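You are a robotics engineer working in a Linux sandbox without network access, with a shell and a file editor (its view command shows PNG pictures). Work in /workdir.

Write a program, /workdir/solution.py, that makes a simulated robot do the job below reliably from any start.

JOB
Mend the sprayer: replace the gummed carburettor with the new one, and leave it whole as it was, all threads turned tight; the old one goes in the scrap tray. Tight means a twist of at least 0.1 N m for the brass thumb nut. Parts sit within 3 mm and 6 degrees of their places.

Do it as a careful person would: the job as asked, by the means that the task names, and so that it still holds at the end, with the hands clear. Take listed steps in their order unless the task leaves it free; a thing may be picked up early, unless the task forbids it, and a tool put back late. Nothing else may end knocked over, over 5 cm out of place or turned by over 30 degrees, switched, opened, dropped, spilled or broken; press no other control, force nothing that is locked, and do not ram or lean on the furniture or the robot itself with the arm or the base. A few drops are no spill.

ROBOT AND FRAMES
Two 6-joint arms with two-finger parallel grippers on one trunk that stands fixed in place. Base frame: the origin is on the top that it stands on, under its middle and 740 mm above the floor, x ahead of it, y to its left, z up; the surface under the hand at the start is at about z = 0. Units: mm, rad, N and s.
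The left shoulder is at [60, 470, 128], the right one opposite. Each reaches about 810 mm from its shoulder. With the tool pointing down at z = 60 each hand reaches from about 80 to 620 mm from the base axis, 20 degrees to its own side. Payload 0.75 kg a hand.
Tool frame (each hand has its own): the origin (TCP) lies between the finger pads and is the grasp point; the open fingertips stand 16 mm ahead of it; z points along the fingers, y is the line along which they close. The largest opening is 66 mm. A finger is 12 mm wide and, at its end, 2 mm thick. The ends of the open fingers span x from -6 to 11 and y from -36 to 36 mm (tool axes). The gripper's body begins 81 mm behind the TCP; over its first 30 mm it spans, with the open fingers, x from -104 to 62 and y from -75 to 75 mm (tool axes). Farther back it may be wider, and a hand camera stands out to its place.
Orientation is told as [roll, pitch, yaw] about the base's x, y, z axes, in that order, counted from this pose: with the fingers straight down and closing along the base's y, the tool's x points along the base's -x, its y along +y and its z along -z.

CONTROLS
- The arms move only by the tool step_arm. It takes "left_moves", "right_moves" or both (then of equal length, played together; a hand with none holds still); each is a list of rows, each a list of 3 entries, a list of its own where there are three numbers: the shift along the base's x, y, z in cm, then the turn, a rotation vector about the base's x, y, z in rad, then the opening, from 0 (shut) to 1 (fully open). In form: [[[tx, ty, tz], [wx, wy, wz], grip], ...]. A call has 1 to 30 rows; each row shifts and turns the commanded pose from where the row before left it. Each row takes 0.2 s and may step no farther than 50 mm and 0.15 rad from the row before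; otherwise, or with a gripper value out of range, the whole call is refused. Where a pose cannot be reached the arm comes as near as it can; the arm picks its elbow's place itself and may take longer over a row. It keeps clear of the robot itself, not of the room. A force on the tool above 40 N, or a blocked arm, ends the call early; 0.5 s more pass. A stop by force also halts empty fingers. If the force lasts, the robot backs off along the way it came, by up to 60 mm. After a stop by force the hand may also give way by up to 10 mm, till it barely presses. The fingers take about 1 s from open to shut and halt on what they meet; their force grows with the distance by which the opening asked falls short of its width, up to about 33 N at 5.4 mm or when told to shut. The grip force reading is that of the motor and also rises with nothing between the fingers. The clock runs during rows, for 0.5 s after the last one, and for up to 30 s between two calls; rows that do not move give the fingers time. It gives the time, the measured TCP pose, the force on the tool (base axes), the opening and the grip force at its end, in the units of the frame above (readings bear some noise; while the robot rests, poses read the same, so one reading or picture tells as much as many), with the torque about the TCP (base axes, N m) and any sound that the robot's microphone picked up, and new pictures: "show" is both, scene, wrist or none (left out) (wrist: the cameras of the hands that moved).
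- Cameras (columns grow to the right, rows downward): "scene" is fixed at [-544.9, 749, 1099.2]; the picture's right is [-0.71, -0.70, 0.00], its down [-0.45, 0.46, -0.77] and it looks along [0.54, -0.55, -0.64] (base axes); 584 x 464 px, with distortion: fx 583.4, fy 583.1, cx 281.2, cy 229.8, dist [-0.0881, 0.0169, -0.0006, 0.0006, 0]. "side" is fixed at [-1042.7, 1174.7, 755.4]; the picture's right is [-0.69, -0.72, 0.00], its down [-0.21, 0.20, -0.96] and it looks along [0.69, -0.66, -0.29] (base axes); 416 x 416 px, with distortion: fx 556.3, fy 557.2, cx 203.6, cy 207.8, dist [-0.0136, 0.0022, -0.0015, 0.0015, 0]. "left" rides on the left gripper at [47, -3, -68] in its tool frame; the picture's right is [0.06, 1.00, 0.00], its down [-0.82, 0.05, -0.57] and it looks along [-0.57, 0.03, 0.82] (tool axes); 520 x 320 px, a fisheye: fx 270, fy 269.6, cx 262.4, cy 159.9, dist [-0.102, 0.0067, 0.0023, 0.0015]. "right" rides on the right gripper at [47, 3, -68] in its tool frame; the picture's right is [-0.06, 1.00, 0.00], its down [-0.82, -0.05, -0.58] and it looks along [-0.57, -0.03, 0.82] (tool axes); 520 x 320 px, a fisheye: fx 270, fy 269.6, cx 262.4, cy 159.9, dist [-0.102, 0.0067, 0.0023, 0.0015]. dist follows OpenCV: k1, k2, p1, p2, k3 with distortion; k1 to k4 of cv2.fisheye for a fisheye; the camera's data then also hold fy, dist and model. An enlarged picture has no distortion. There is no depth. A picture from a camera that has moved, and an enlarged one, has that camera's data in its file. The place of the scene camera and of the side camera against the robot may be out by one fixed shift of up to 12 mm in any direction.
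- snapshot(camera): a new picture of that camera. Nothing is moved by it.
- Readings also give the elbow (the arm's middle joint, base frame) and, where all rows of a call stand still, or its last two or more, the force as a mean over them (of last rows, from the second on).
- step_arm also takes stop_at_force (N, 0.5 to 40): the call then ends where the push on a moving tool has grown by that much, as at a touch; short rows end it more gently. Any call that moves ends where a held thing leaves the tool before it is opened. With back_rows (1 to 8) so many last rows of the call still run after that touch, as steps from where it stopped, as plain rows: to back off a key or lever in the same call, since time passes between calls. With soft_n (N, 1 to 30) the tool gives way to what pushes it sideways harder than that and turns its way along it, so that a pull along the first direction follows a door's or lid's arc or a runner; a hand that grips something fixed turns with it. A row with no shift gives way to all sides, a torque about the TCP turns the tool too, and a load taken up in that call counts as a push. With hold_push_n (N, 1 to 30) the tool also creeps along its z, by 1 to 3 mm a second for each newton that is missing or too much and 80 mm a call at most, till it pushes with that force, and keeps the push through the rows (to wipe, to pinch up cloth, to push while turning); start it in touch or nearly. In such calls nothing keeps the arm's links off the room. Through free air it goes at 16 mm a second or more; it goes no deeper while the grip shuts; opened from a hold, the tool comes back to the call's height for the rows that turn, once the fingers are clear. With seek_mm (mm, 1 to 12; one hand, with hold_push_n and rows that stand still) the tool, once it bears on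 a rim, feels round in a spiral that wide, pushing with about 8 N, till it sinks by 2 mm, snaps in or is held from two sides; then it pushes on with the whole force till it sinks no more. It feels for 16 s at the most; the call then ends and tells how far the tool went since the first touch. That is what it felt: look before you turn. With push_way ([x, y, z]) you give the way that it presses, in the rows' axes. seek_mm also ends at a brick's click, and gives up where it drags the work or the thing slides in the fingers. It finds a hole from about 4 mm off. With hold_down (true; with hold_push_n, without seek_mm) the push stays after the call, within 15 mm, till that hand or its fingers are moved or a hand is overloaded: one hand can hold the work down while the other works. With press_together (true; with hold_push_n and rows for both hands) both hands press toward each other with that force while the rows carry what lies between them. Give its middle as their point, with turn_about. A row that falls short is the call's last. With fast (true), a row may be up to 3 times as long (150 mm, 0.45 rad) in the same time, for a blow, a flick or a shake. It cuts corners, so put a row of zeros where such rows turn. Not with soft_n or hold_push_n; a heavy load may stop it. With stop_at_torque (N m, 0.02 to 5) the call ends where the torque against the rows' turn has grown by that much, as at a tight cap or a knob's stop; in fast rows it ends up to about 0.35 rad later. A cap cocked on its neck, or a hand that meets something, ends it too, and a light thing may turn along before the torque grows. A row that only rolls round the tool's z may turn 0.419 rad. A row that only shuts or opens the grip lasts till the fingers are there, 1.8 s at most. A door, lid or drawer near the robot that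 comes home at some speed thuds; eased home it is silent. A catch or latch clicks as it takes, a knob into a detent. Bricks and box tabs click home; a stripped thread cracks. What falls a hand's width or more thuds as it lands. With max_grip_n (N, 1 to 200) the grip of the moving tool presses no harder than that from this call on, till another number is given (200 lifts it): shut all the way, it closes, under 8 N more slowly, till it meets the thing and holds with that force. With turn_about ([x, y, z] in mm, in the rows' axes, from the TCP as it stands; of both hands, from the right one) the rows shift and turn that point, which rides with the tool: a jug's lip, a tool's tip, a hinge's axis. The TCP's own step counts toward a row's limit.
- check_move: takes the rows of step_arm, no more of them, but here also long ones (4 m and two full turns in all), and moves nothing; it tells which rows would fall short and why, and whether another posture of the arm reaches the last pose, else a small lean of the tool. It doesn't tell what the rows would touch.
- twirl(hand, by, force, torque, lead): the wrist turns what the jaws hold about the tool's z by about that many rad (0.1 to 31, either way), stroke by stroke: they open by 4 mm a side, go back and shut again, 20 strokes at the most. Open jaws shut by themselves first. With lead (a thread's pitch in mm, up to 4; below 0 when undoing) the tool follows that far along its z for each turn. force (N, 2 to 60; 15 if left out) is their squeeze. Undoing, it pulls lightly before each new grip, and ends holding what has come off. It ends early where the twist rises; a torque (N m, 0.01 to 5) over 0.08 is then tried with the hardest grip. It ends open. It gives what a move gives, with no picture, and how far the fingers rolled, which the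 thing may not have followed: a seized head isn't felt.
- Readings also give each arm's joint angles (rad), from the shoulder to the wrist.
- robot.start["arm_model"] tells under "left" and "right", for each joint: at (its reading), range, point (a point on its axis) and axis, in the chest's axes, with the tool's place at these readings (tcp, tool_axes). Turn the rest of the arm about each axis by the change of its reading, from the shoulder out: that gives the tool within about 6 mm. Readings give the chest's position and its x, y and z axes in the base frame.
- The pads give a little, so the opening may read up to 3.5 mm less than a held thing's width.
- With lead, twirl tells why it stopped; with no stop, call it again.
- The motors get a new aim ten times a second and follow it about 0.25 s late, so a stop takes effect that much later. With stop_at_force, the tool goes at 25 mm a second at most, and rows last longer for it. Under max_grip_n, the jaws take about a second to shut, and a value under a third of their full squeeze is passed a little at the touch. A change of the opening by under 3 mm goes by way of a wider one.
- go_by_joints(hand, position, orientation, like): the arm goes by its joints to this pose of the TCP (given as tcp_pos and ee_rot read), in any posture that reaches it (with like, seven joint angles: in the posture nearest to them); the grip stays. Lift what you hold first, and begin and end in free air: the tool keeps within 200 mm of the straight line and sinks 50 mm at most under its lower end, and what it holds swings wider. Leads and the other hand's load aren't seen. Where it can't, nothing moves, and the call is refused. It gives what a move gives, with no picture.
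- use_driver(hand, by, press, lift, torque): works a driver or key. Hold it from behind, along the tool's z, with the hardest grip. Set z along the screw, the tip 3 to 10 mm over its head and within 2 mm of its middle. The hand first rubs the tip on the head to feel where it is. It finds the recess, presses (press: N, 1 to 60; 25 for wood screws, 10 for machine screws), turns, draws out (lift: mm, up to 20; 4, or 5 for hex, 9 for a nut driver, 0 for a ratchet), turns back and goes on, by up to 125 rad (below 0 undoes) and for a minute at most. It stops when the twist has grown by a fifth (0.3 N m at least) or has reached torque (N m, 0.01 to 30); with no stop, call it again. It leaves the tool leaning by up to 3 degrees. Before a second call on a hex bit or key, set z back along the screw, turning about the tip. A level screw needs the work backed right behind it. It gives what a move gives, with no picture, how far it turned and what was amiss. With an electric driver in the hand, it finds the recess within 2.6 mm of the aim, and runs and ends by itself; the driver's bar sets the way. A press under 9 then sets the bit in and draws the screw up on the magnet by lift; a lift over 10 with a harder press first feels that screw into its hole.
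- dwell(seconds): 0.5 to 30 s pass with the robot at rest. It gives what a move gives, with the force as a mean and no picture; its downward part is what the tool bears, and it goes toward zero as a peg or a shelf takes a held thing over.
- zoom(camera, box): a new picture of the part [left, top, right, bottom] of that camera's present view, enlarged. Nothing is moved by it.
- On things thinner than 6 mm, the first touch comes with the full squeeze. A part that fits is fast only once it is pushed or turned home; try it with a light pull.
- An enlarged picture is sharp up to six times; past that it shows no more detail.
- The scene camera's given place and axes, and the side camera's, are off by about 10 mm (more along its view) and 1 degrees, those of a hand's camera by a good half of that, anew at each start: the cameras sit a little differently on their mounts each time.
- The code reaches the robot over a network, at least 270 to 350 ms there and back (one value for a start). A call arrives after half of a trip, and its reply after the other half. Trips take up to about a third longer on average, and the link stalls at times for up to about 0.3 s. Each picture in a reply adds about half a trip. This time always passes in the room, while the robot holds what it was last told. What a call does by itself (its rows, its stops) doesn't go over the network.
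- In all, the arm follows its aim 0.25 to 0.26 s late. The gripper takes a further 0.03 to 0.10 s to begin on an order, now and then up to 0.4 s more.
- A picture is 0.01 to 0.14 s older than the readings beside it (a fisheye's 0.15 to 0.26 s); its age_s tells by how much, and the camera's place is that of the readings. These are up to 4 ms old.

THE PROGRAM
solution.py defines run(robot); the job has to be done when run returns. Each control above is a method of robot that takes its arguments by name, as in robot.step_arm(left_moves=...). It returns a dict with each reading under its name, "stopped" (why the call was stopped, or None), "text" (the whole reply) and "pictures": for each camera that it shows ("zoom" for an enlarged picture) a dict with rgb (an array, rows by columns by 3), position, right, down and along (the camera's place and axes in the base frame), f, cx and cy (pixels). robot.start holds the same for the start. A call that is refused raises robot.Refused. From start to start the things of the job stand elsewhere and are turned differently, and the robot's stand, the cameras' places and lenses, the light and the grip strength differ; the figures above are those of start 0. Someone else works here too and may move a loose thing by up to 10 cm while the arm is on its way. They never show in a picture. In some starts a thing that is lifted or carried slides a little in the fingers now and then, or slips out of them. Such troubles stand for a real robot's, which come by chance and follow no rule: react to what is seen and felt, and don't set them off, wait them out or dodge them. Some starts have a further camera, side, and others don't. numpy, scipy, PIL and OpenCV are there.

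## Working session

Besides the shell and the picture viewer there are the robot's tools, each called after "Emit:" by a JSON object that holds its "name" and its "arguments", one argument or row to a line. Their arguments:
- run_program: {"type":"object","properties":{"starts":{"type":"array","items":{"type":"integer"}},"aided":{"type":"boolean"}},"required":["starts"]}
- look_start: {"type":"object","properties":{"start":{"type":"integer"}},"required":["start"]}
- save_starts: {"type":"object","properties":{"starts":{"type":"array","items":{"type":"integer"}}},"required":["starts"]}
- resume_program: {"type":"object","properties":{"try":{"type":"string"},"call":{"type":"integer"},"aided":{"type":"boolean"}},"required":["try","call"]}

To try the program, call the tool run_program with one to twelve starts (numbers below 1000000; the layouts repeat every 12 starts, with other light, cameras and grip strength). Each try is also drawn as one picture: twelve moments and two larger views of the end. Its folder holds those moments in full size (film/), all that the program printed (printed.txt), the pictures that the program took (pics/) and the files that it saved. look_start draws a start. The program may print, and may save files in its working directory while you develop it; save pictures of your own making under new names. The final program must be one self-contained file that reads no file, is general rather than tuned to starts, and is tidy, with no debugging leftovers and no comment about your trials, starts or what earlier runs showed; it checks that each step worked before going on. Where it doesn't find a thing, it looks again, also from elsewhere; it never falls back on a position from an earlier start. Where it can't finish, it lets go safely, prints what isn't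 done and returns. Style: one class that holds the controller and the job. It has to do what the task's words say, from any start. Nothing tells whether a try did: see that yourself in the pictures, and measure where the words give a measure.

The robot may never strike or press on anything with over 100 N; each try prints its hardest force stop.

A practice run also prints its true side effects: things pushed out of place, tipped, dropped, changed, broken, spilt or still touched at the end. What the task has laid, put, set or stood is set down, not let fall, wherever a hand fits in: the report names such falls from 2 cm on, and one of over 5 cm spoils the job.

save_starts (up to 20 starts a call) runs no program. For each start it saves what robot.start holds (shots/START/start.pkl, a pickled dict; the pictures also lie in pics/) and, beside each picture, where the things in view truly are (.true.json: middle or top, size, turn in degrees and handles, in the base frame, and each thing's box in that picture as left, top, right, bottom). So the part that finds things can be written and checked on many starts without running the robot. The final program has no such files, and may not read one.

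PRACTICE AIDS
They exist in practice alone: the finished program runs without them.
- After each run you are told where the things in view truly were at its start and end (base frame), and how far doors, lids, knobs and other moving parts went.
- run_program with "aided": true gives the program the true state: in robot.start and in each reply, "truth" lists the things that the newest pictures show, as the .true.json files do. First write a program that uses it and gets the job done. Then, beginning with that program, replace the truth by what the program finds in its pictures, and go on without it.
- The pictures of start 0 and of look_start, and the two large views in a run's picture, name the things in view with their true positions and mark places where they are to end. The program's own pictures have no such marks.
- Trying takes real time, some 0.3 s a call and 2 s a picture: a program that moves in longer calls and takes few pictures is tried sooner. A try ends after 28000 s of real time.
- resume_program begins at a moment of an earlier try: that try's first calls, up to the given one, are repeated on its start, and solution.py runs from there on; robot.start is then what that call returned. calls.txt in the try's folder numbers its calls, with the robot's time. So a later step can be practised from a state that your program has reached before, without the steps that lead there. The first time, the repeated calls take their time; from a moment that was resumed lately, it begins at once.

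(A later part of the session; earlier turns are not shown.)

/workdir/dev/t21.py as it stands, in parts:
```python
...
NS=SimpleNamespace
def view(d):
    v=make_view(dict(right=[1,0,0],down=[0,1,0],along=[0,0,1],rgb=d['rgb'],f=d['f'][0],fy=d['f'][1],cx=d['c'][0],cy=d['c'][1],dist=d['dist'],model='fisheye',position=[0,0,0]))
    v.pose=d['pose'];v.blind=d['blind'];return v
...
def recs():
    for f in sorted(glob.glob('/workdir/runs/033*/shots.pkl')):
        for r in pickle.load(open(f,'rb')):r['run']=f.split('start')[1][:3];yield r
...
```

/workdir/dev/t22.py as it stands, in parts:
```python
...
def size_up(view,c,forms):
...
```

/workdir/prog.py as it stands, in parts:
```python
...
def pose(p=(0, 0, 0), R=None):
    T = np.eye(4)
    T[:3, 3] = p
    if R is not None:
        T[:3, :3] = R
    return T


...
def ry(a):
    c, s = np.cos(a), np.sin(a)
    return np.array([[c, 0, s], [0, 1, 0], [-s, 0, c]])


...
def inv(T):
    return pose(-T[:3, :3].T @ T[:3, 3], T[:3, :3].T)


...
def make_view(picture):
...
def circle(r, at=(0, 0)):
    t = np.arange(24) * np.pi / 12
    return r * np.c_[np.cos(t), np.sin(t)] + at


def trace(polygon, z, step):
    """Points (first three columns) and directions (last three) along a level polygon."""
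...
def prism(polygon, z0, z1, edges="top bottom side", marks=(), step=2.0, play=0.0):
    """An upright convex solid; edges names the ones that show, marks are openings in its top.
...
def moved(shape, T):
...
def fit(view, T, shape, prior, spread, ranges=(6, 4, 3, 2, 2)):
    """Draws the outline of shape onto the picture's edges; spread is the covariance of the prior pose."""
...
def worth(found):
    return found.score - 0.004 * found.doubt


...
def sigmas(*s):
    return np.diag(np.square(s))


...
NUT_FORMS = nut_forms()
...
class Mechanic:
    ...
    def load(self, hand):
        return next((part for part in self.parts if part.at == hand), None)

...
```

View /tmp/m.png

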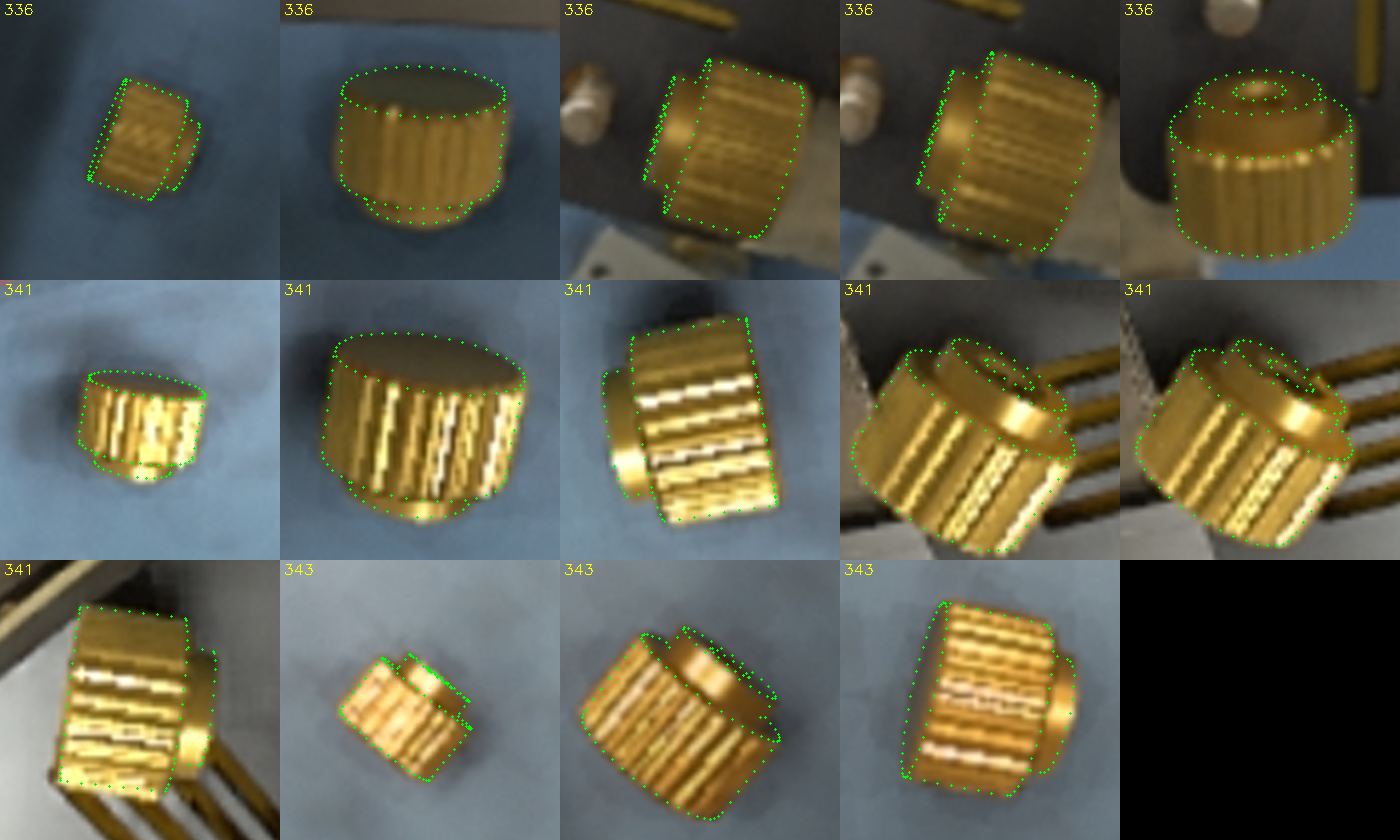

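```bash
cd /workdir/dev && cat > t23.py <<'E'
from t22 import *
S=[]
for r in recs():
    for k,d in enumerate(r['close']):
        e=r['truth'][0]
        if e['tilt']==90:
            v=view(d);c=np.array(e['centre']);c[2]=204 if c[2]>200 else 0
            S.append((v,size_up(v,c,NUT_FORMS[1:2])[0].T))
to=pose((-9.3,0,6),ry(np.pi/2))
res=[]
for R,rc,z0,z1 in product((9.4,9.6,9.8),(6.4,6.8,7.2),(0,.4),(11,11.6,12)):
    sh=moved([prism(circle(R),z0,z1,step=1.5),prism(circle(rc),z1,15,"top side",marks=[circle(2.7)],step=1.5)],inv(to))
    fs=[fit(v,T,sh,T,sigmas(1,1,.7,.01,.01,.05),(3,2,2)) for v,T in S]
    res.append((np.mean([np.trace(f.information[:3,:3]) for f in fs]),np.mean([f.score for f in fs]),R,rc,z0,z1))
for r in sorted(res)[::-1][:6]:print(np.round(r,3))
for r in sorted(res,key=lambda r:-r[1])[:4]:print(np.round(r,3))
E
python3 t23.py
cat > t24.py <<'E'
from t22 import *
def fits(pattern):
    for d in sorted(glob.glob(pattern)):
        with open(d+'/fits.pkl','rb') as f:
            while True:
                try:e=pickle.load(f)
                except EOFError:break
                e['run']=d.split('start')[1];yield NS(**e)
def view_of(e):
    v=make_view(dict(right=[1,0,0],down=[0,1,0],along=[0,0,1],rgb=e.rgb,f=e.f[0],fy=e.f[1],cx=e.c[0],cy=e.c[1],dist=e.dist,model='fisheye',position=[0,0,0]))
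    v.blind=np.unpackbits(e.blind).reshape(v.blind.shape)>0;return v
if __name__=='__main__':
    m=[]
    for e in fits('/workdir/runs/032*'):
        if e.tag=='measure' and 'nut' in e.job and e.score>.55:
            v=view_of(e);v.pose=inv(e.T);o=size_up(v,np.array([1.,-1,0]),NUT_FORMS);m.append([worth(f) for f in o])
    m=np.array(m);print(len(m),np.sort(m[:,0]-m[:,1:].max(1)).round(2),m.mean(0))
E
python3 t24.py
```

```text
[64.149  0.887  9.8    6.8    0.    11.6  ]
[62.967  0.883  9.8    7.2    0.    11.6  ]
[62.794  0.882  9.8    6.8    0.4   11.6  ]
[62.534  0.868  9.8    6.8    0.    11.   ]
[62.44   0.878  9.8    6.4    0.    11.6  ]
[62.321  0.876  9.8    7.2    0.4   11.6  ]
[64.149  0.887  9.8    6.8    0.    11.6  ]
[62.967  0.883  9.8    7.2    0.    11.6  ]
[62.794  0.882  9.8    6.8    0.4   11.6  ]
[62.44   0.878  9.8    6.4    0.    11.6  ]
53 [0.14 0.15 0.22 0.24 0.26 0.26 0.26 0.27 0.29 0.29 0.3  0.3  0.32 0.32
 0.33 0.33 0.33 0.35 0.35 0.35 0.35 0.36 0.36 0.36 0.36 0.36 0.37 0.37
 0.38 0.38 0.38 0.39 0.39 0.39 0.39 0.4  0.4  0.4  0.4  0.4  0.4  0.4
 0.4  0.4  0.41 0.41 0.41 0.41 0.41 0.42 0.42 0.43 0.43] [0.96090223 0.59133    0.57991151]
```

```bash
cd /workdir; wc -l prog.py dev/prog_v6.py; sed -n 1,420p prog.py
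```

```text
  1562 prog.py
  1566 dev/prog_v6.py
  3128 total
"""Mends the sprayer: swaps its gummed carburettor for the new one and puts filter and nuts back."""
from itertools import product
from types import SimpleNamespace

import cv2
import numpy as np
from scipy.spatial.transform import Rotation

# ---------------------------------------------------------------- poses

def pose(p=(0, 0, 0), R=None):
    T = np.eye(4)
    T[:3, 3] = p
    if R is not None:
        T[:3, :3] = R
    return T


def rx(a):
    c, s = np.cos(a), np.sin(a)
    return np.array([[1, 0, 0], [0, c, -s], [0, s, c]])


def ry(a):
    c, s = np.cos(a), np.sin(a)
    return np.array([[c, 0, s], [0, 1, 0], [-s, 0, c]])


def rz(a):
    c, s = np.cos(a), np.sin(a)
    return np.array([[c, -s, 0], [s, c, 0], [0, 0, 1]])


def level(x, y, z, yaw=0.0):
    return pose((x, y, z), rz(yaw))


def yaw_of(T):
    return np.arctan2(T[1, 0], T[0, 0])


def inv(T):
    return pose(-T[:3, :3].T @ T[:3, 3], T[:3, :3].T)


def carry(T, P):
    return np.asarray(P, float) @ T[:3, :3].T + T[:3, 3]


def rotvec(R):
    return Rotation.from_matrix(R).as_rotvec()


def twist(x):
    return pose(x[:3], cv2.Rodrigues(np.array(x[3:], float))[0])


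def untwist(T):
    return np.r_[T[:3, 3], rotvec(T[:3, :3])]


def raised(T, dz):
    return pose((0, 0, dz)) @ T


def unit(v):
    return v / (np.linalg.norm(v, axis=-1, keepdims=True) + 1e-12)


def wrap(a):
    return (a + np.pi) % (2 * np.pi) - np.pi


def apart(A, B):
    return np.linalg.norm(A[:2, 3] - B[:2, 3])


def steps(d, w=(0, 0, 0), pace=25.0):
    """A shift d and a turn w, cut into rows of at most pace."""
    d, w = np.asarray(d, float), np.asarray(w, float)
    n = int(max(np.ceil(np.linalg.norm(d) / pace), np.ceil(np.linalg.norm(w) / 0.145), 1))
    return [(d / n, w / n)] * n


def between(A, B):
    return B[:3, 3] - A[:3, 3], rotvec(B[:3, :3] @ A[:3, :3].T)


# ---------------------------------------------------------------- arm

DOWN = np.diag([-1.0, 1.0, -1.0])
SIDE = {"left": -1, "right": 1}
OTHER = {"left": "right", "right": "left"}
UPPER, CRANK, FORE, HAND = np.hypot(300, 60), np.arctan2(60, 300), 300.0, 199.8
JAWS, TIPS, FOOT = 66.0, 16.0, 568.0
LEAST = np.array([-3.0, -1.75, CRANK + 0.33, -2.0, 0.3, -2.95])
MOST = np.array([3.0, 1.2, 3.0, 2.0, 2.14, 2.95])
SLACK = np.array([0, 0, 0.13, 0, 0.04, 0])
# Per arm: joint offsets, sag, and the shift and turn of the hand's camera.
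ARM_SPREAD = np.r_[[0.025, 0.02, 0.02, 0.04, 0.03, 0.04], [0.008, 0.012, 0.008], [0.4, 0.3, 0.7], [0.005] * 3]


def shoulder(hand):
    return np.array([60.0, -470.0 * SIDE[hand], 128.0])


def forward(hand, q):
    g = SIDE[hand]
    waist = rz(g * q[0])
    elbow = shoulder(hand) + waist @ ry(q[1] + CRANK)[:, 2] * UPPER
    R = waist @ ry(q[1] + q[2])
    wrist = elbow + R[:, 2] * FORE
    R = R @ rz(g * q[3]) @ ry(q[4]) @ rz(g * q[5])
    return pose(wrist + R[:, 2] * HAND, R)


def joints(hand, T):
    g = SIDE[hand]
    d = T[:3, 3] - T[:3, 2] * HAND - shoulder(hand)
    span = min(np.linalg.norm(d), UPPER + FORE - 1e-3)
    waist = np.arctan2(d[1], d[0])
    upper = np.arctan2(np.hypot(d[0], d[1]), d[2])
    upper -= np.arccos((UPPER**2 + span**2 - FORE**2) / (2 * UPPER * span))
    bend = np.pi - np.arccos((UPPER**2 + FORE**2 - span**2) / (2 * UPPER * FORE))
    M = (rz(waist) @ ry(upper + bend)).T @ T[:3, :3]
    return np.array([g * waist, upper - CRANK, bend + CRANK, g * np.arctan2(M[1, 2], M[0, 2]),
                     np.arccos(np.clip(M[2, 2], -1, 1)), g * np.arctan2(M[2, 1], -M[2, 0])])


def downward(x, y, z, yaw=0.0):
    return pose((x, y, z), rz(yaw) @ DOWN)


def heading(T):
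    return np.arctan2(-T[1, 0], -T[0, 0])


def overhang(q):
    """How far from the robot's middle the upper arm stands out sideways when it leans back."""
    return 470 + (17 - 300 * np.sin(q[1])) * np.sin(q[0]) + 42 * abs(np.cos(q[0]))


def joint_error(q, k):
    """How far the joints truly stand from their readings: offsets k[:6], sag k[6:9]."""
    tool = np.sin(q[1] + q[2] + q[4])
    fore = np.sin(q[1] + q[2]) + 0.25 * tool
    upper = fore + 1.5 * np.sin(q[1] + CRANK)
    return k[:6] + np.array([0, k[6] * upper, k[7] * fore, 0, k[8] * tool, 0])


# ---------------------------------------------------------------- cameras

def make_view(picture):
    axes = np.array([picture["right"], picture["down"], picture["along"]]).T
    rgb = np.ascontiguousarray(picture["rgb"])
    soft = cv2.GaussianBlur(np.sqrt(rgb.astype(np.float32) + 8) * 16, (0, 0), 0.8)
    r, g, b = np.moveaxis(np.log(cv2.GaussianBlur(rgb.astype(np.float32), (0, 0), 0.8) + 10), 2, 0)
    return SimpleNamespace(
        tone=np.dstack([r - g, b - g, (r + g + b) / 3]),
        rgb=rgb, gx=cv2.Sobel(soft, cv2.CV_32F, 1, 0) / 8, gy=cv2.Sobel(soft, cv2.CV_32F, 0, 1) / 8,
        f=np.array([picture["f"], picture.get("fy", picture["f"])]),
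        c=np.array([picture["cx"], picture["cy"]]), dist=picture.get("dist"),
        fisheye=picture.get("model") == "fisheye", blind=np.zeros(rgb.shape[:2], bool),
        pose=pose(picture["position"], Rotation.from_matrix(axes).as_matrix()))


def project(view, P):
    k = view.dist
    if view.fisheye:
        r = np.hypot(P[..., 0], P[..., 1]) + 1e-9
        t = np.arctan2(r, P[..., 2])
        u = t * t
        xy = P[..., :2] * (t * (1 + u * (k[0] + u * (k[1] + u * (k[2] + u * k[3])))) / r)[..., None]
    else:
        xy = P[..., :2] / np.maximum(P[..., 2:], 1e-3)
        if k is not None:
            u = np.minimum((xy * xy).sum(-1, keepdims=True), 1.5)
            xy = xy * (1 + u * (k[0] + u * k[1]))
    return xy * view.f + view.c


def sight_line(view, uv):
    want = (np.asarray(uv, float) - view.c) / view.f
    xy = want.copy()
    for _ in range(12):
        if view.fisheye:
            t = np.linalg.norm(xy, axis=-1, keepdims=True) + 1e-9
            ray = np.concatenate([xy * np.sin(t) / t, np.cos(t)], -1)
        else:
            ray = unit(np.concatenate([xy, np.ones_like(xy[..., :1])], -1))
        xy += want - (project(view, ray) - view.c) / view.f
    return ray


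def sample(image, uv, how=cv2.INTER_LINEAR):
    m = uv.reshape(-1, uv.shape[-2], 2).astype(np.float32)
    out = np.concatenate([cv2.remap(image, m[i:i + 30000], None, how) for i in range(0, len(m), 30000)])
    return out.reshape(uv.shape[:-1] + image.shape[2:])


# ---------------------------------------------------------------- shapes and their outlines

def rounded(a, b, r, at=(0, 0)):
    t = (np.linspace(0, np.pi / 2, 6) + np.arange(4)[:, None] * np.pi / 2)
    corners = np.array([[1, 1], [-1, 1], [-1, -1], [1, -1]]) * [a / 2 - r, b / 2 - r]
    return (corners[:, None] + r * np.stack([np.cos(t), np.sin(t)], -1)).reshape(-1, 2) + at


def circle(r, at=(0, 0)):
    t = np.arange(24) * np.pi / 12
    return r * np.c_[np.cos(t), np.sin(t)] + at


def trace(polygon, z, step):
    """Points (first three columns) and directions (last three) along a level polygon."""
    e = np.roll(polygon, -1, 0) - polygon
    ends = np.r_[0, np.cumsum(np.linalg.norm(e, axis=1))]
    n = max(int(ends[-1] / step), 14)
    t = (np.arange(n) + 0.5) * ends[-1] / n
    i = np.searchsorted(ends, t) - 1
    return np.c_[polygon[i] + unit(e[i]) * (t - ends[i])[:, None], np.full(n, z), unit(e[i]), np.zeros(n)]


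def prism(polygon, z0, z1, edges="top bottom side", marks=(), step=2.0, play=0.0):
    """An upright convex solid; edges names the ones that show, marks are openings in its top.

    A shape is a list of solids. Its first one may have play: it can lie that far aside against the others.
    """
    e = unit(np.roll(polygon, -1, 0) - polygon)
    n = np.c_[e[:, 1], -e[:, 0]]
    lines = [np.zeros((0, 6))] + [trace(m, z1, step) for m in marks]
    lines += [trace(polygon, z, step) for z, name in ((z1, "top"), (z0, "bottom")) if name in edges]
    heights = np.arange(z0 + step / 2, z1, step) if "side" in edges else []
    return SimpleNamespace(
        lines=np.concatenate(lines), play=play,
        corners=np.reshape([[*corner, z, 0, 0, 1] for corner in polygon for z in heights], (len(n), -1, 6)),
        normals=np.r_[np.c_[n, np.zeros(len(n))], [[0, 0, 1], [0, 0, -1]]],
        offsets=np.r_[(n * polygon).sum(1), z1, -z0])


def moved(shape, T):
    def shifted(lines):
        return np.concatenate([carry(T, lines[..., :3]), lines[..., 3:] @ T[:3, :3].T], -1)

    return [SimpleNamespace(lines=shifted(s.lines), play=s.play, corners=shifted(s.corners),
                            normals=s.normals @ T[:3, :3].T, offsets=s.offsets - s.normals @ inv(T)[:3, 3])
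            for s in shape]


def hidden(solid, eye, P):
    """Which of the points P the solid hides from the eye."""
    rate = (P - eye) @ solid.normals.T
    t = (solid.offsets - 0.05 - solid.normals @ eye) / np.where(rate == 0, 1e-9, rate)
    enter, leave = np.where(rate < 0, t, 0).max(1), np.where(rate >= 0, t, 9).min(1)
    return (enter < leave) & (enter < 1 - 0.3 / np.linalg.norm(P - eye, axis=1))


def outline(view, T, shape):
    """The points and directions of the edges of shape that show when it stands at T in the camera's frame."""
    eye = inv(T)[:3, 3]
    solids = [s for s in shape if s.normals is not None]
    lines = [s.lines for s in shape]
    for s in solids:
        facing = s.normals[:-2] @ eye > s.offsets[:-2]
        lines.append(s.corners[facing != np.roll(facing, 1)].reshape(-1, 6))
    lines = np.concatenate(lines)
    uv = project(view, carry(T, lines[:, :3]))
    keep = ((uv > 3) & (uv < np.array(view.blind.shape[::-1]) - 4)).all(1)
    lines, uv = lines[keep], uv[keep].astype(int)
    lines = lines[~view.blind[uv[:, 1], uv[:, 0]]]
    for s in solids:
        lines = lines[~hidden(s, eye, lines[:, :3])]
    return lines[:, :3], lines[:, 3:]


def edge_pixels(view, T, P, D):
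    uv = project(view, carry(T, P))
    t = unit(project(view, carry(T, P + 0.2 * D)) - uv)
    return uv, np.stack([t[..., 1], -t[..., 0]], -1)


def edge_strength(view, uv, n, how=cv2.INTER_CUBIC):
    gx, gy = sample(view.gx, uv, how), sample(view.gy, uv, how)
    across = np.linalg.norm(gx * n[..., :1] + gy * n[..., 1:], axis=-1)
    along = np.linalg.norm(gx * n[..., 1:] - gy * n[..., :1], axis=-1)
    return np.maximum(across - 0.5 * along, 0)


def slide(view, T, shape, reach, turns=(0,), scales=(1,)):
    """Poses near T, best first, at which the outline lies on edges after a shift of up to reach pixels."""
    P, D = outline(view, T, shape)
    if len(P) < 12:
        return [T]
    pick = np.linspace(0, len(P) - 1, min(len(P), 90)).astype(int)
    P, D = P[pick], D[pick]
    s = np.arange(-reach, reach + 1, 2.0)
    shifts = np.stack(np.meshgrid(s, s), -1).reshape(-1, 2)
    found = []
    for turn in turns:
        for scale in scales:
            middle = carry(T, P.mean(0))
            T1 = pose(middle * (scale - 1)) @ T @ level(0, 0, 0, turn)
            uv, n = edge_pixels(view, T1, P, D)
            score = np.tanh(edge_strength(view, uv + shifts[:, None], n, cv2.INTER_LINEAR) / 6).mean(1)
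            middle = carry(T1, P.mean(0))
            there = sight_line(view, project(view, middle) + shifts[score.argmax()]) * np.linalg.norm(middle)
            found.append((score.max(), pose(there - middle) @ T1))
    return [T1 for _, T1 in sorted(found, key=lambda f: -f[0])]


def fit(view, T, shape, prior, spread, ranges=(6, 4, 3, 2, 2)):
    """Draws the outline of shape onto the picture's edges; spread is the covariance of the prior pose."""
    stiffness = np.linalg.inv(spread)
    for reach in ranges:
        P, D = outline(view, T, shape)
        if len(P) < 12:
            return SimpleNamespace(T=T, score=0.0, information=np.zeros((6, 6)), doubt=0.0)
        uv, n = edge_pixels(view, T, P, D)
        s = np.arange(-reach - 1.5, reach + 1.51, 0.5)
        profile = edge_strength(view, uv[:, None] + s[:, None] * n[:, None], n[:, None])
        a, b, c = profile[:, :-2], profile[:, 1:-1], profile[:, 2:]
        place = s[1:-1] + np.clip(0.25 * (a - c) / np.minimum(a - 2 * b + c, -1e-6), -0.5, 0.5)
        merit = np.where((b >= a) & (b > c), np.tanh(np.maximum(b - 1, 0) / 6), 0)
        rows = np.arange(len(P))
        for step in range(5):
            moved = [((project(view, carry(T @ twist(e), P)) - uv) * n).sum(1)
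                     for e in np.r_[np.zeros((1, 6)), np.eye(6) * 1e-4]]
            J = (np.array(moved[1:]) - moved[0]).T / 1e-4
            gap = moved[0][:, None] - place
            weight = merit / (1 + (gap / max(reach * 0.5 * 0.85**step, 0.7))**2)**1.5
            best = weight.argmax(1)
            gap, weight = gap[rows, best], weight[rows, best] * 0.25
            information = J.T @ (J * weight[:, None])
            off = untwist(inv(prior) @ T)
            T = T @ twist(-np.linalg.solve(information + stiffness, J.T @ (weight * gap) + stiffness @ off))
    close = abs(gap) < np.maximum(0.6 * view.f[0] / np.linalg.norm(carry(T, P), axis=1), 1)
    good = close & (merit[rows, best] > 0.15)
    return SimpleNamespace(T=T, score=good.mean(), information=information, doubt=off @ stiffness @ off)


def worth(found):
    return found.score - 0.004 * found.doubt


def best_fit(view, starts, shape, prior, spread):
    best = max((fit(view, T, shape, prior, spread) for T in starts), key=worth)
    if shape[0].play:
        fits = []
        for d in ground((0, 0), shape[0].play, shape[0].play / 2).reshape(-1, 2):
            fits.append(fit(view, best.T, moved(shape[:1], level(*d, 0)) + shape[1:], prior, spread, (4, 2, 2)))
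            fits[-1].doubt += 4 * d @ d
        best = max(fits, key=worth)
    return best


def sigmas(*s):
    return np.diag(np.square(s))


# Straight edges of one finger that the hand's camera sees, from the middle of its gripping face.
FINGER_EDGES = np.array([[[7.6, 0.0, 16.0], [-0.4, 0.0, 16.0]], [[-1.4, 0.04, 14.01], [-25.06, 6.45, -52.76]],
                         [[9.13, 2.25, 14.64], [18.61, 23.8, -33.7]], [[10.8, 5.96, -43.42], [19.44, 7.16, -52.66]],
                         [[16.21, 7.47, -55.8], [2.0, 7.06, -55.91]]])
FINGER_RIM = np.array([[-25.4, 6.5, -53], [-1.4, 0, 14], [-1.4, 0, 16], [9.1, 0, 16], [9.1, 2.3, 16],
                       [18.6, 24, -33.7], [34, 30, -45], [34, 45, -60], [4, 45, -60]])


def finger_shape(opening):
    t = np.linspace(0.03, 0.97, 20)[:, None, None]
    P = (FINGER_EDGES[:, 0] * (1 - t) + FINGER_EDGES[:, 1] * t).reshape(-1, 3) + [0, opening / 2, 0]
    lines = np.c_[P, np.tile(unit(FINGER_EDGES[:, 1] - FINGER_EDGES[:, 0]), (20, 1))]
    return [SimpleNamespace(lines=np.r_[lines, lines * [1, -1, 1, 1, -1, 1]], normals=None)]


def finger_mask(view, eye, opening):
    mask = np.zeros(view.blind.shape, np.uint8)
    rim = np.linspace(FINGER_RIM, np.roll(FINGER_RIM, -1, 0), 12, axis=1).reshape(-1, 3) + [0, opening / 2, 0]
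    for g in (1, -1):
        cv2.fillPoly(mask, [np.int32(project(view, carry(inv(eye), rim * [1, g, 1])).round())], 1)
    return cv2.dilate(mask, np.ones((7, 7))) > 0


# ---------------------------------------------------------------- finding things by their colours

def ramp(x, low, high):
    return np.clip((x - low) / (high - low), 0, 1) * 2 - 1


def colours(view, bench):
    """How well each pixel matches each colour, from -1 to 1; bench is the tint of the bench in this camera."""
    red, blue, light = np.moveaxis(view.tone, 2, 0)
    glare = ramp(view.rgb[..., 0].astype(np.float32), 215, 245)
    other = np.maximum(ramp(np.linalg.norm(view.tone[..., :2] - bench, axis=2), 0.13, 0.27), glare)
    plain = light[(other < 0) & ~view.blind]
    light = light - np.median(plain if len(plain) > 500 else light)
    window = np.ones((21, 21))
    paper = cv2.morphologyEx(np.minimum(ramp(light, 0.05, 0.35), other), cv2.MORPH_CLOSE, window)
    ink = cv2.dilate(cv2.morphologyEx(light, cv2.MORPH_BLACKHAT, window[:9, :9]), np.ones((41, 41)))
    return {"other": other, "red": ramp(red + np.minimum(blue, 0), 0.25, 0.55), "dark": ramp(-light, 0.1, 0.5),
            "brass": np.maximum(np.minimum(ramp(-blue, 0.25, 0.55), ramp(red + blue, 0.4, 0.1)), glare),
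            "orange": np.minimum(ramp(red, 0.1, 0.35), ramp(-blue, 0.15, 0.45)),
            "print": np.minimum(paper, ramp(ink, 0.15, 0.35))}


def ground(centre, radius, cell):
    s = np.arange(-int(radius / cell), int(radius / cell) + 1) * cell
    return np.stack(np.meshgrid(s, s), -1) + centre


def lookup(view, xy, z):
    """The pixels of the points xy at the height z, and whether the view shows them."""
    P = carry(inv(view.pose), np.concatenate([xy, np.full(xy.shape[:-1] + (1,), z)], -1))
    uv = project(view, P)
    return uv, (sample(np.float32(~view.blind), uv) > 0.99) & (P[..., 2] > 0.45 * np.linalg.norm(P, axis=-1))


def plan(views, colour, xy, z):
    """One colour at the points xy of the level z, as the views show it; 0 where none does."""
    total, count = 0, 0
    for view in views:
```

```bash
cd /workdir; sed -n 420,860p prog.py
```

```text
    for view in views:
        uv, seen = lookup(view, xy, z)
        total, count = total + seen * sample(view.colours[colour], uv), count + seen
    return np.float32(total / np.maximum(count, 1))


def search(views, pattern, centre, radius, cell, turns, floor=0.0):
    """The four best level poses of a pattern on a floor within radius of centre, each with its score (1 at best).

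    A pattern's layers are: colour, height, polygon, width of a rim that lacks the colour, weight.
    """
    size = max(np.linalg.norm(polygon, axis=1).max() + rim for _, _, polygon, rim, _ in pattern)
    xy = ground(centre, radius + size, cell)
    half = int(size / cell) + 1
    plans = [plan(views, colour, xy, floor + z) for colour, z, *_ in pattern]
    best, turned = np.full(xy.shape[:2], -9.0), np.zeros(xy.shape[:2])
    for turn in turns:
        score = 0
        for layer, (_, _, polygon, rim, weight) in zip(plans, pattern):
            mask = np.zeros((2 * half + 1,) * 2, np.uint8)
            corners = polygon @ rz(turn)[:2, :2].T / cell + half
            cv2.fillPoly(mask, [np.int32(corners * 16)], 1, shift=4)
            kernel = mask / mask.sum()
            if rim:
                around = (cv2.distanceTransform(1 - mask, cv2.DIST_L2, 5) <= rim / cell) & (mask == 0)
                kernel = (kernel - around / around.sum()) / 2
            score = score + weight * cv2.filter2D(layer, -1, kernel)
        best, turned = np.maximum(best, score), np.where(score > best, turn, turned)
    best[np.linalg.norm(xy - centre, axis=2) > radius] = -9
    found = []
    for _ in range(4):
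        i = np.unravel_index(best.argmax(), best.shape)
        found.append((level(*xy[i], floor, turned[i]), best[i] / sum(abs(layer[4]) for layer in pattern)))
        best[np.linalg.norm(xy - xy[i], axis=2) < max(0.4 * size, 20)] = -9
    return found


def patch(x0, x1, y0, y1):
    return np.array([[x0, y0], [x1, y0], [x1, y1], [x0, y1]], float)


def angles(n, span=2 * np.pi):
    return np.arange(n) * span / n


# ---------------------------------------------------------------- room to move

def box(x0, x1, y0, y1, z0, z1, margin=0.0, frame=np.eye(4)):
    low, high = np.array([x0, y0, z0], float), np.array([x1, y1, z1], float)
    return SimpleNamespace(T=frame @ pose((low + high) / 2), half=(high - low) / 2, margin=margin)


def placed(T, boxes):
    return [SimpleNamespace(T=T @ b.T, half=b.half, margin=b.margin) for b in boxes]


def skin(b, n=3):
    s = np.linspace(-1, 1, n)
    return carry(b.T, np.stack(np.meshgrid(s, s, s), -1).reshape(-1, 3) * (b.half + b.margin))


def distance(boxes, P):
    """How far each of the points P lies from the nearest box."""
    T = np.array([b.T for b in boxes])
    d = abs((P - T[:, None, :3, 3]) @ T[:, :3, :3]) - np.array([b.half for b in boxes])[:, None]
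    d = np.linalg.norm(np.maximum(d, 0), axis=2) + np.minimum(d.max(2), 0)
    return (d - np.array([b.margin for b in boxes])[:, None]).min(0)


def covered(view, boxes):
    """The pixels that the boxes cover."""
    mask = np.zeros(view.blind.shape, np.uint8)
    for b in boxes:
        P = carry(inv(view.pose), skin(b, 7))
        P = P[P[:, 2] > 0.3 * np.linalg.norm(P, axis=1)]
        if len(P):
            cv2.fillConvexPoly(mask, cv2.convexHull(np.int32(project(view, P))), 1)
    return mask > 0


# Balls (x, y, z, radius) that fill a finger, from its gripping face, and the rest of the hand.
FINGER = np.array([[3.5, 1, 12, 5], [3, 3, 0, 8], [2, 6, -15, 12], [0, 10, -35, 18], [0, 8, -60, 24]])
PALM = np.array([[0, y, -88, 28] for y in (-52, -26, 0, 26, 52)]
                + [[51, 0, -83, 16], [-82, 0, -121, 33], [0, 0, -130, 36], [0, 0, -175, 36]])


def arm_balls(hand, T, opening, q):
    finger = FINGER + [0, opening / 2, 0, 0]
    balls = np.r_[finger, finger * [1, -1, 1, 1], PALM]
    elbow = shoulder(hand) + rz(SIDE[hand] * q[0]) @ ry(q[1] + CRANK)[:, 2] * UPPER
    forearm = np.linspace(carry(T, (0, 0, -HAND)), elbow, 12)
    return np.r_[carry(T, balls[:, :3]), forearm], np.r_[balls[:, 3], [30] * 12]


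ROBOT = [box(-38, 38, -38, 38, 0, 32, 10), box(-15, 15, -15, 15, 0, 70, 20),
         box(0, 0, 0, 0, 0, 510, 24, pose((0, 0, 75), ry(-0.319)))]
ROBOT += [box(0, 120, y - 60, y + 60, 0, top, margin) for y in (-470, 470) for top, margin in ((0, 45), (150, 18))]


# ---------------------------------------------------------------- the things; each frame lies in the thing's underside

STUD = 22.0
CARB_Z, HOUSING_Z, COVER_Z, NUT_Z, STUD_TIP = 142.0, 172.0, 184.0, 204.0, 213.0
THREAD, TRAY_FLOOR = 6.0, 4.0


def holes(r):
    return [circle(r, (x, 0)) for x in (-STUD, STUD)]


NUT = [prism(circle(9.6), 3, 14.6, "top side", step=1.5)]
UPTURNED_NUT = [prism(circle(9.6), 0.4, 11.6, step=1.5),
                prism(circle(6.4), 11.6, 15, "top side", marks=[circle(2.7)], step=1.5)]
SLOTS = [rounded(3, 30, 1.45, (x, 0)) for x in (-8.1, -2.7, 2.7, 8.1)]
COVER = [prism(rounded(76, 56, 7.5), 0, 20, marks=SLOTS + holes(3.35))]
HOUSING = [prism(rounded(66, 46, 4.2), 3.5, 24.5, "top side", marks=holes(4.4), play=1.8),
           prism(rounded(76, 56, 7.5), 0, 12)]
CARB = [prism(rounded(57, 31.9, 5.8), 0, 30, marks=holes(3.35) + [circle(7.5)], step=1.5),
        prism(rounded(31, 4, 0.1, (0, -18)), 2, 28, ""), prism(circle(8.5, (0, -25)), 7, 23, "")]
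FLANGE = [prism(rounded(60, 36, 7), -8, 0, "top", marks=[circle(7.5)], step=1.5)]

ENGINE = [box(*sides, 0, top) for *sides, top in (
    (-88, 94, -51, 92, 10), (33, 63, -46, 122, 143), (63, 76, 0, 80, 118), (-75, 35, -5, 92, 122),
    (-44, 34, -66, 0, 106), (-12, 62, -88, -45, 85))]
ENGINE_FAR = [("brass", 212, hole, 0, 0.5) for hole in holes(9)] + [
    ("dark", 195, patch(-36, 36, -26, 26), 0, 1), ("dark", 80, patch(-70, 30, 10, 85), 0, 1),
    ("red", 80, patch(-40, 30, -62, -20), 0, 1.5), ("red", 80, patch(-70, 63, 20, 110), 0, -0.7),
    ("other", 70, patch(-70, 63, -60, 100), 0, 1)]
ENGINE_TOP = [("brass", 217, hole, 6, 1) for hole in holes(9.5)] + [("other", 204, patch(-38, 38, -28, 28), 0, 0.5)]
COWL = [("red", 106, patch(-40, 30, -62, -30), 0, 1)]


def grasps(width, tips, yaws, leans=(0,), shifts=(0,), handy=False, back=3.0):
    """Ways to take a part, with the fingertips that high and shifted along it; a handy one also serves to fit it."""
    return [SimpleNamespace(T=downward(x, 0, tips, yaw) @ pose(R=ry(lean)) @ pose((-back, 0, -TIPS)),
                            width=width, jaws=min(width + 22, JAWS), handy=handy, then=None)
            for x in shifts for lean in leans for yaw in yaws]


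def tipping(yaws, form, frame):
    """Ways to take a nut aslant; put down aslant the other way, it rests in the form that has that frame."""
    return [SimpleNamespace(**{**vars(grasp), "T": pose((0, 0, 9), rz(yaw) @ ry(np.pi / 4)) @ grasp.T,
                               "then": (form, level(0, 0, 0, yaw) @ frame)})
            for yaw in yaws for grasp in grasps(18.3, -3.5, angles(2), handy=True)]


def nut_forms():
    """The ways in which a nut can rest: upright, on its side with its cap toward +x, and upside down."""
    to_side, to_upright = pose((-9.3, 0, 6), ry(np.pi / 2)), pose((-9, 0, 9.3), ry(np.pi / 2))
    upright = dict(shape=NUT, turns=[0.0], height=15,
                   grasps=grasps(18.3, 4, angles(12), handy=True, back=1) + grasps(18.3, 5, angles(12), (0.4, -0.4)))
    side = dict(shape=moved(UPTURNED_NUT, inv(to_side)), turns=angles(24), height=19,
                grasps=tipping([0], upright, to_upright) + grasps(18.3, 5, angles(2), (0, 0.4, -0.4)))
    upturned = dict(shape=UPTURNED_NUT, turns=[0.0], height=15,
                    grasps=tipping(angles(12), side, to_side) + grasps(18.3, 4, angles(12), (0, 0.4, -0.4)))
    return [upright, side, upturned]


NUT_FORMS = nut_forms()


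def make_nut(x):
    return SimpleNamespace(
        name="thumb nut", kind="nut", at="engine", seat=level(x, 0, NUT_Z), boxes=[box(-3, 3, -3, 3, 7, 8, 7)],
        pattern=[("brass", 14, circle(9.5), 8, 1), ("other", 10, circle(11), 10, 1)], **NUT_FORMS[0])


def make_shell(name, seat, shape, height, hollow, tips, pattern):
    """A half of the air filter; hollow is how high its holes begin, and tips how high the fingers end."""
    return SimpleNamespace(
        name=name, kind="shell", at="engine", seat=level(0, 0, seat), shape=shape, turns=angles(18, np.pi),
        height=height, hollow=hollow, boxes=[box(-33, 33, -23, 23, 5, height - 5, 5)], pattern=pattern,
        grasps=grasps(55.4, tips, angles(2), handy=True)
        + grasps(55.4, tips + 2.5, angles(2), (0, 0.3, -0.3, 0.55, -0.55), (0, 18, -18)))


def make_cover():
    pattern = [("other", 17, patch(-38, 38, -28, 28), 14, 1), ("brass", 20, patch(-30, 30, -20, 20), 0, -0.3)]
    return make_shell("filter cover", COVER_Z, COVER, 20, 12.5, 4.5, pattern)


def make_housing():
    pattern = [("other", 16, patch(-38, 38, -28, 28), 14, 0.5), ("brass", 23, patch(-33, 33, -23, 23), 12, 1)]
    return make_shell("filter housing with its foam", HOUSING_Z, HOUSING, 24.5, 0, 1.0, pattern)


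def make_carb(name, at, bulb):
    return SimpleNamespace(
        name=name, kind="carb", at=at, seat=level(0, 0, CARB_Z), shape=CARB, turns=angles(36),
        height=30, hollow=0, boxes=[box(-24, 24, -14, 19, 5, 25, 5), box(-2, 2, -26, -20, 13, 17, 7)],
        pattern=[("other", 26, patch(-28, 28, -18, 19), 16, 1), (bulb, 18, circle(6.5, (0, -27)), 0, 0.4)],
        grasps=grasps(56.3, 12, (np.pi / 2, -np.pi / 2), (0, 0.2, -0.2, 0.4, -0.4), handy=True)
        + grasps(56.3, 14, (np.pi / 2, -np.pi / 2), (0.6, -0.6)))


def make_tray():
    return SimpleNamespace(
        name="scrap tray", kind="tray", at="lost", turns=angles(24, np.pi), height=24,
        pattern=[("red", 20, patch(-70, 70, -60, 60), 16, 1)],
        boxes=[box(x - 2, x + 2, -60, 60, 0, 24) for x in (-68, 68)] + [box(-70, 70, y - 2, y + 2, 0, 24) for y in (-58, 58)])


def make_leaflet():
    def strip(colour, x0, x1, z, weight):
        return colour, z, patch(x0, x1, 0.728 * z - 108, 0.728 * z - 84), 0, weight

    face = [strip("other", -210, 210, 25, 1)] + [strip("print", -210, 210, z, 0.7) for z in (80, 160, 230)]
    ends = [strip("print", x - 16, x + 16, z, -0.25) for z in (20, 120, 220) for x in (-232, 232)]
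    edges = [("other", 0, patch(-210, 210, -122, -100), 0, -1.5), ("print", 265, patch(-210, 210, 110, 140), 0, -1)]
    return SimpleNamespace(
        name="leaflet", kind="leaflet", at="lost", turns=angles(72), pattern=face + ends + edges,
        boxes=[box(-210, 210, 0, 0, 0, 328, 12, pose((0, -96, 0), rx(-0.63))), box(-210, 210, 40, 96, 0, 200, 12)])


ROOM = 18.0
HOVER = 100.0
STROKE = 5.6
NUT_GRIP = 30.0
TIGHT = 0.16


class Mechanic:
    """Drives both arms through the job.

    The arms' readings are off by millimetres and degrees, so each picture of a known shape also updates a belief
    about those errors and about the engine's place; all poses here are true poses under that belief.
    A thing is at the "engine", on the "bench" (T in the base frame), in a hand (T in the tool's frame),
    in the "tray", or "lost" (T is where it was last).
    """

    def __init__(self, robot):
        self.robot = robot
        self.now = robot.start
        self.grip = {hand: 1.0 for hand in SIDE}
        self.told = {hand: DOWN for hand in SIDE}
        self.mount, self.tints, self.glimpses = {}, {}, {}
        self.edge = {hand: FOOT for hand in SIDE}
        self.belief = np.zeros(33)
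        self.spread = sigmas(*ARM_SPREAD, *ARM_SPREAD, 0, 0, 0)
        self.main = None
        self.hold = {}
        self.slack = SLACK
        self.troubled = False
        self.overview, self.taken, self.mistaken = [], [], []
        self.nuts = [make_nut(-STUD), make_nut(STUD)]
        self.cover, self.housing = make_cover(), make_housing()
        self.old = make_carb("gummed carburettor", "engine", "other")
        self.new = make_carb("new carburettor", "lost", "orange")
        self.tray, self.leaflet = make_tray(), make_leaflet()
        self.parts = [self.old, self.new, self.housing, self.cover, *self.nuts]
        self.things = self.parts + [self.tray, self.leaflet]

    # ------------------------------------------------------------ the job

    def jobs(self):
        first, second = self.nuts
        return [("find the sprayer", self.survey),
                ("take off the first nut", self.park, first),
                ("take off the second nut", self.park, second),
                ("take off the filter cover", self.park, self.cover),
                ("take off the filter housing", self.park, self.housing),
                ("put the gummed carburettor in the scrap tray", self.scrap, self.old),
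                ("fit the new carburettor", self.slide_on, self.new),
                ("refit the filter housing", self.slide_on, self.housing),
                ("refit the filter cover", self.slide_on, self.cover),
                ("tighten the first nut", self.screw_on, first),
                ("tighten the second nut", self.screw_on, second)]

    def work(self):
        jobs = self.jobs()
        while jobs and self.persist(*jobs[0]):
            jobs.pop(0)
        for hand in SIDE:
            self.persist(f"clear the {hand} hand", self.clear, hand)
        print("Not done: " + "; ".join(job[0] for job in jobs) if jobs else "The sprayer is mended.")

    def persist(self, what, step, *things):
        for _ in range(8):
            try:
                if self.troubled:
                    self.troubled = False
                    self.recover()
                step(*things)
                return True
            except (RuntimeError, self.robot.Refused) as trouble:
                self.troubled = True
                print(f"Trying to {what}: {trouble}")
        return False

    def recover(self):
        """Opens each hand that has no part firmly in it, and lifts the hands clear."""
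        for hand in SIDE:
            part = self.load(hand)
            if part and not self.holds(hand):
                self.lose(part)
            if not self.load(hand):
                self.play(hand, [min(max(self.opening(hand) + 14, 36), JAWS)], max_grip_n=200)
            here = self.tool(hand)
            self.rise(hand, 280 if apart(here, self.engine()) < 50 else 140)

    def clear(self, hand):
        part = self.load(hand)
        if part:
            self.set_down(part, self.free_spot(part))
        self.rest(hand)

    def park(self, part):
        if part.at == "lost":
            self.seek(part)
        if part.at == "engine":
            self.take_off(part)
        if part.at in SIDE:
            self.set_down(part, self.free_spot(part))

    def scrap(self, part):
        for _ in range(4):
            if self.tray.at == "lost":
                self.seek(self.tray)
            rooms = {hand: self.tray_spot(hand, part, inv(part.grasps[0].T))[0] for hand in SIDE}
            hand = self.main if rooms[self.main] > 0.6 * ROOM else max(SIDE, key=rooms.get)
            self.fetch(hand, part)
            if part.at == "tray":
                return
            spot = self.tray_spot(hand, part, part.T)[1]
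            self.travel(hand, self.hover(hand, spot @ inv(part.T)))
            if self.stays(self.tray, self.look(hand)):
                self.set_down(part, spot)
                if part.at == "tray":
                    return
        raise RuntimeError("the scrap tray is not where it was")

    def slide_on(self, part):
        """Lowers a part with two holes over the studs till it rests on its seat."""
        hand = self.main
        self.fetch(hand, part)
        if part.at == "engine":
            return
        if part.kind == "shell" and not self.reaches(hand, self.engine(250) @ inv(part.T)):
            part.T = part.T @ level(0, 0, 0, np.pi)
        self.travel(hand, self.engine(250) @ inv(part.T))
        entry = STUD_TIP - part.hollow
        for shift in ((0, 0), (0, 0), (0, 1.5), (0, -1.5), (1.5, 0), (-1.5, 0)):
            self.check_hold(part)
            self.line_up(hand, self.engine(entry) @ pose((*shift, 0)) @ inv(part.T), 0.6)
            if self.lower(part, entry - 12, touch=False) < 6:
                self.lower(part, part.seat[2, 3], 10)
                self.check_hold(part)
                if self.height(part) < part.seat[2, 3] + 4:
                    break
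            self.play(hand, steps((0, 0, STUD_TIP + 24 - self.height(part)), pace=5))
        else:
            self.set_down(part, self.free_spot(part))
            raise RuntimeError(f"the {part.name} does not go over the studs")
        self.release(part, "engine")
        self.rise(hand, 250)
        if not self.inspect(hand):
            part.at = "lost"
            raise RuntimeError(f"the {part.name} is not seen on its seat")

    def screw_on(self, nut):
        hand = self.main
        self.fetch(hand, nut)
        if nut.at == hand:
            self.start_thread(nut)
        for _ in range(3):
            self.run_down(nut)
            if self.tighten(nut):
                break
        else:
            raise RuntimeError("the nut does not get tight")
        self.rise(hand, 260)
        if not self.confirms(lambda: self.inspect(hand) and self.sits(nut)):
            raise RuntimeError("the nut is not down on the cover")

    # ------------------------------------------------------------ nuts

    def wound(self, T, way):
        """The tool's pose over the part at T with the wrist wound back for a stroke in (1) or out (-1)."""
        hand = self.main
        out = T[:2, 3] - shoulder(hand)[:2]
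        return downward(*T[:3, 3], np.arctan2(out[1], out[0]) + way * STROKE / 2)

    def over_nut(self, nut, way, risen=0.0):
        return self.wound(raised(self.engine() @ nut.seat, 21 + risen), way) @ pose((-1, 0, 0))

    def roll(self, hand, angle, pace=0.41):
        n = int(abs(angle) / pace) + 1
        return [(np.zeros(3), self.told[hand][:, 2] * angle / n)] * n

    def wind_back(self, nut, way):
        """Lets go of the nut and winds the wrist back for the next stroke, centred again if it has rolled aside."""
        hand = self.main
        here, stud = self.tool(hand), self.engine() @ nut.seat
        if apart(here, stud) > 3.5:
            self.play(hand, [30])
            self.aim(hand, downward(*stud[:2, 3], here[2, 3], heading(here)), 1.2, 4)
        angle = -way * STROKE / 2 - SIDE[hand] * joints(hand, self.reading(hand))[5]
        self.play(hand, [30] + self.roll(hand, angle))

    def comes_off(self):
        """Pulls lightly on the held nut; where it stays, the hand goes back."""
        hand = self.main
        z = self.tool(hand)[2, 3]
        for pull in (10, 4):
            self.play(hand, steps((0, 0, pull), pace=4))
        if self.tool(hand)[2, 3] > z + 4.5:
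            return True
        self.play(hand, steps((0, 0, -14), pace=4))
        return False

    def unscrew(self, nut):
        hand = self.main
        for stroke in range(12):
            self.grasp(hand, nut.grasps[0])
            self.play(hand, self.roll(hand, -STROKE))
            if stroke >= 5 and self.comes_off():
                return
            self.wind_back(nut, -1)
            if stroke == 3:
                self.aim(hand, self.over_nut(nut, -1, 3.5), 0.8)
        raise RuntimeError("the nut does not come off")

    def start_thread(self, nut):
        hand = self.main
        stud = self.engine() @ nut.seat
        self.travel(hand, self.wound(raised(stud, 66), 1))
        for _ in range(3):
            self.check_hold(nut)
            if np.linalg.norm(nut.T[:2, 3] - [1, 0]) > 2.5 or -nut.T[2, 2] < np.cos(0.1):
                break
            self.inspect(hand)
            stud = self.engine() @ nut.seat
            self.line_up(hand, self.wound(raised(stud, STUD_TIP - NUT_Z), 1) @ pose(-nut.T[:3, 3]), 0.5)
            self.lower(nut, NUT_Z + THREAD, 6)
            self.play(hand, self.roll(hand, STROKE))
            if not self.comes_off():
                nut.at = "engine"
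                return
            self.rise(hand, 260)
            self.play(hand, self.roll(hand, -STROKE))
        self.set_down(nut, self.free_spot(nut))
```

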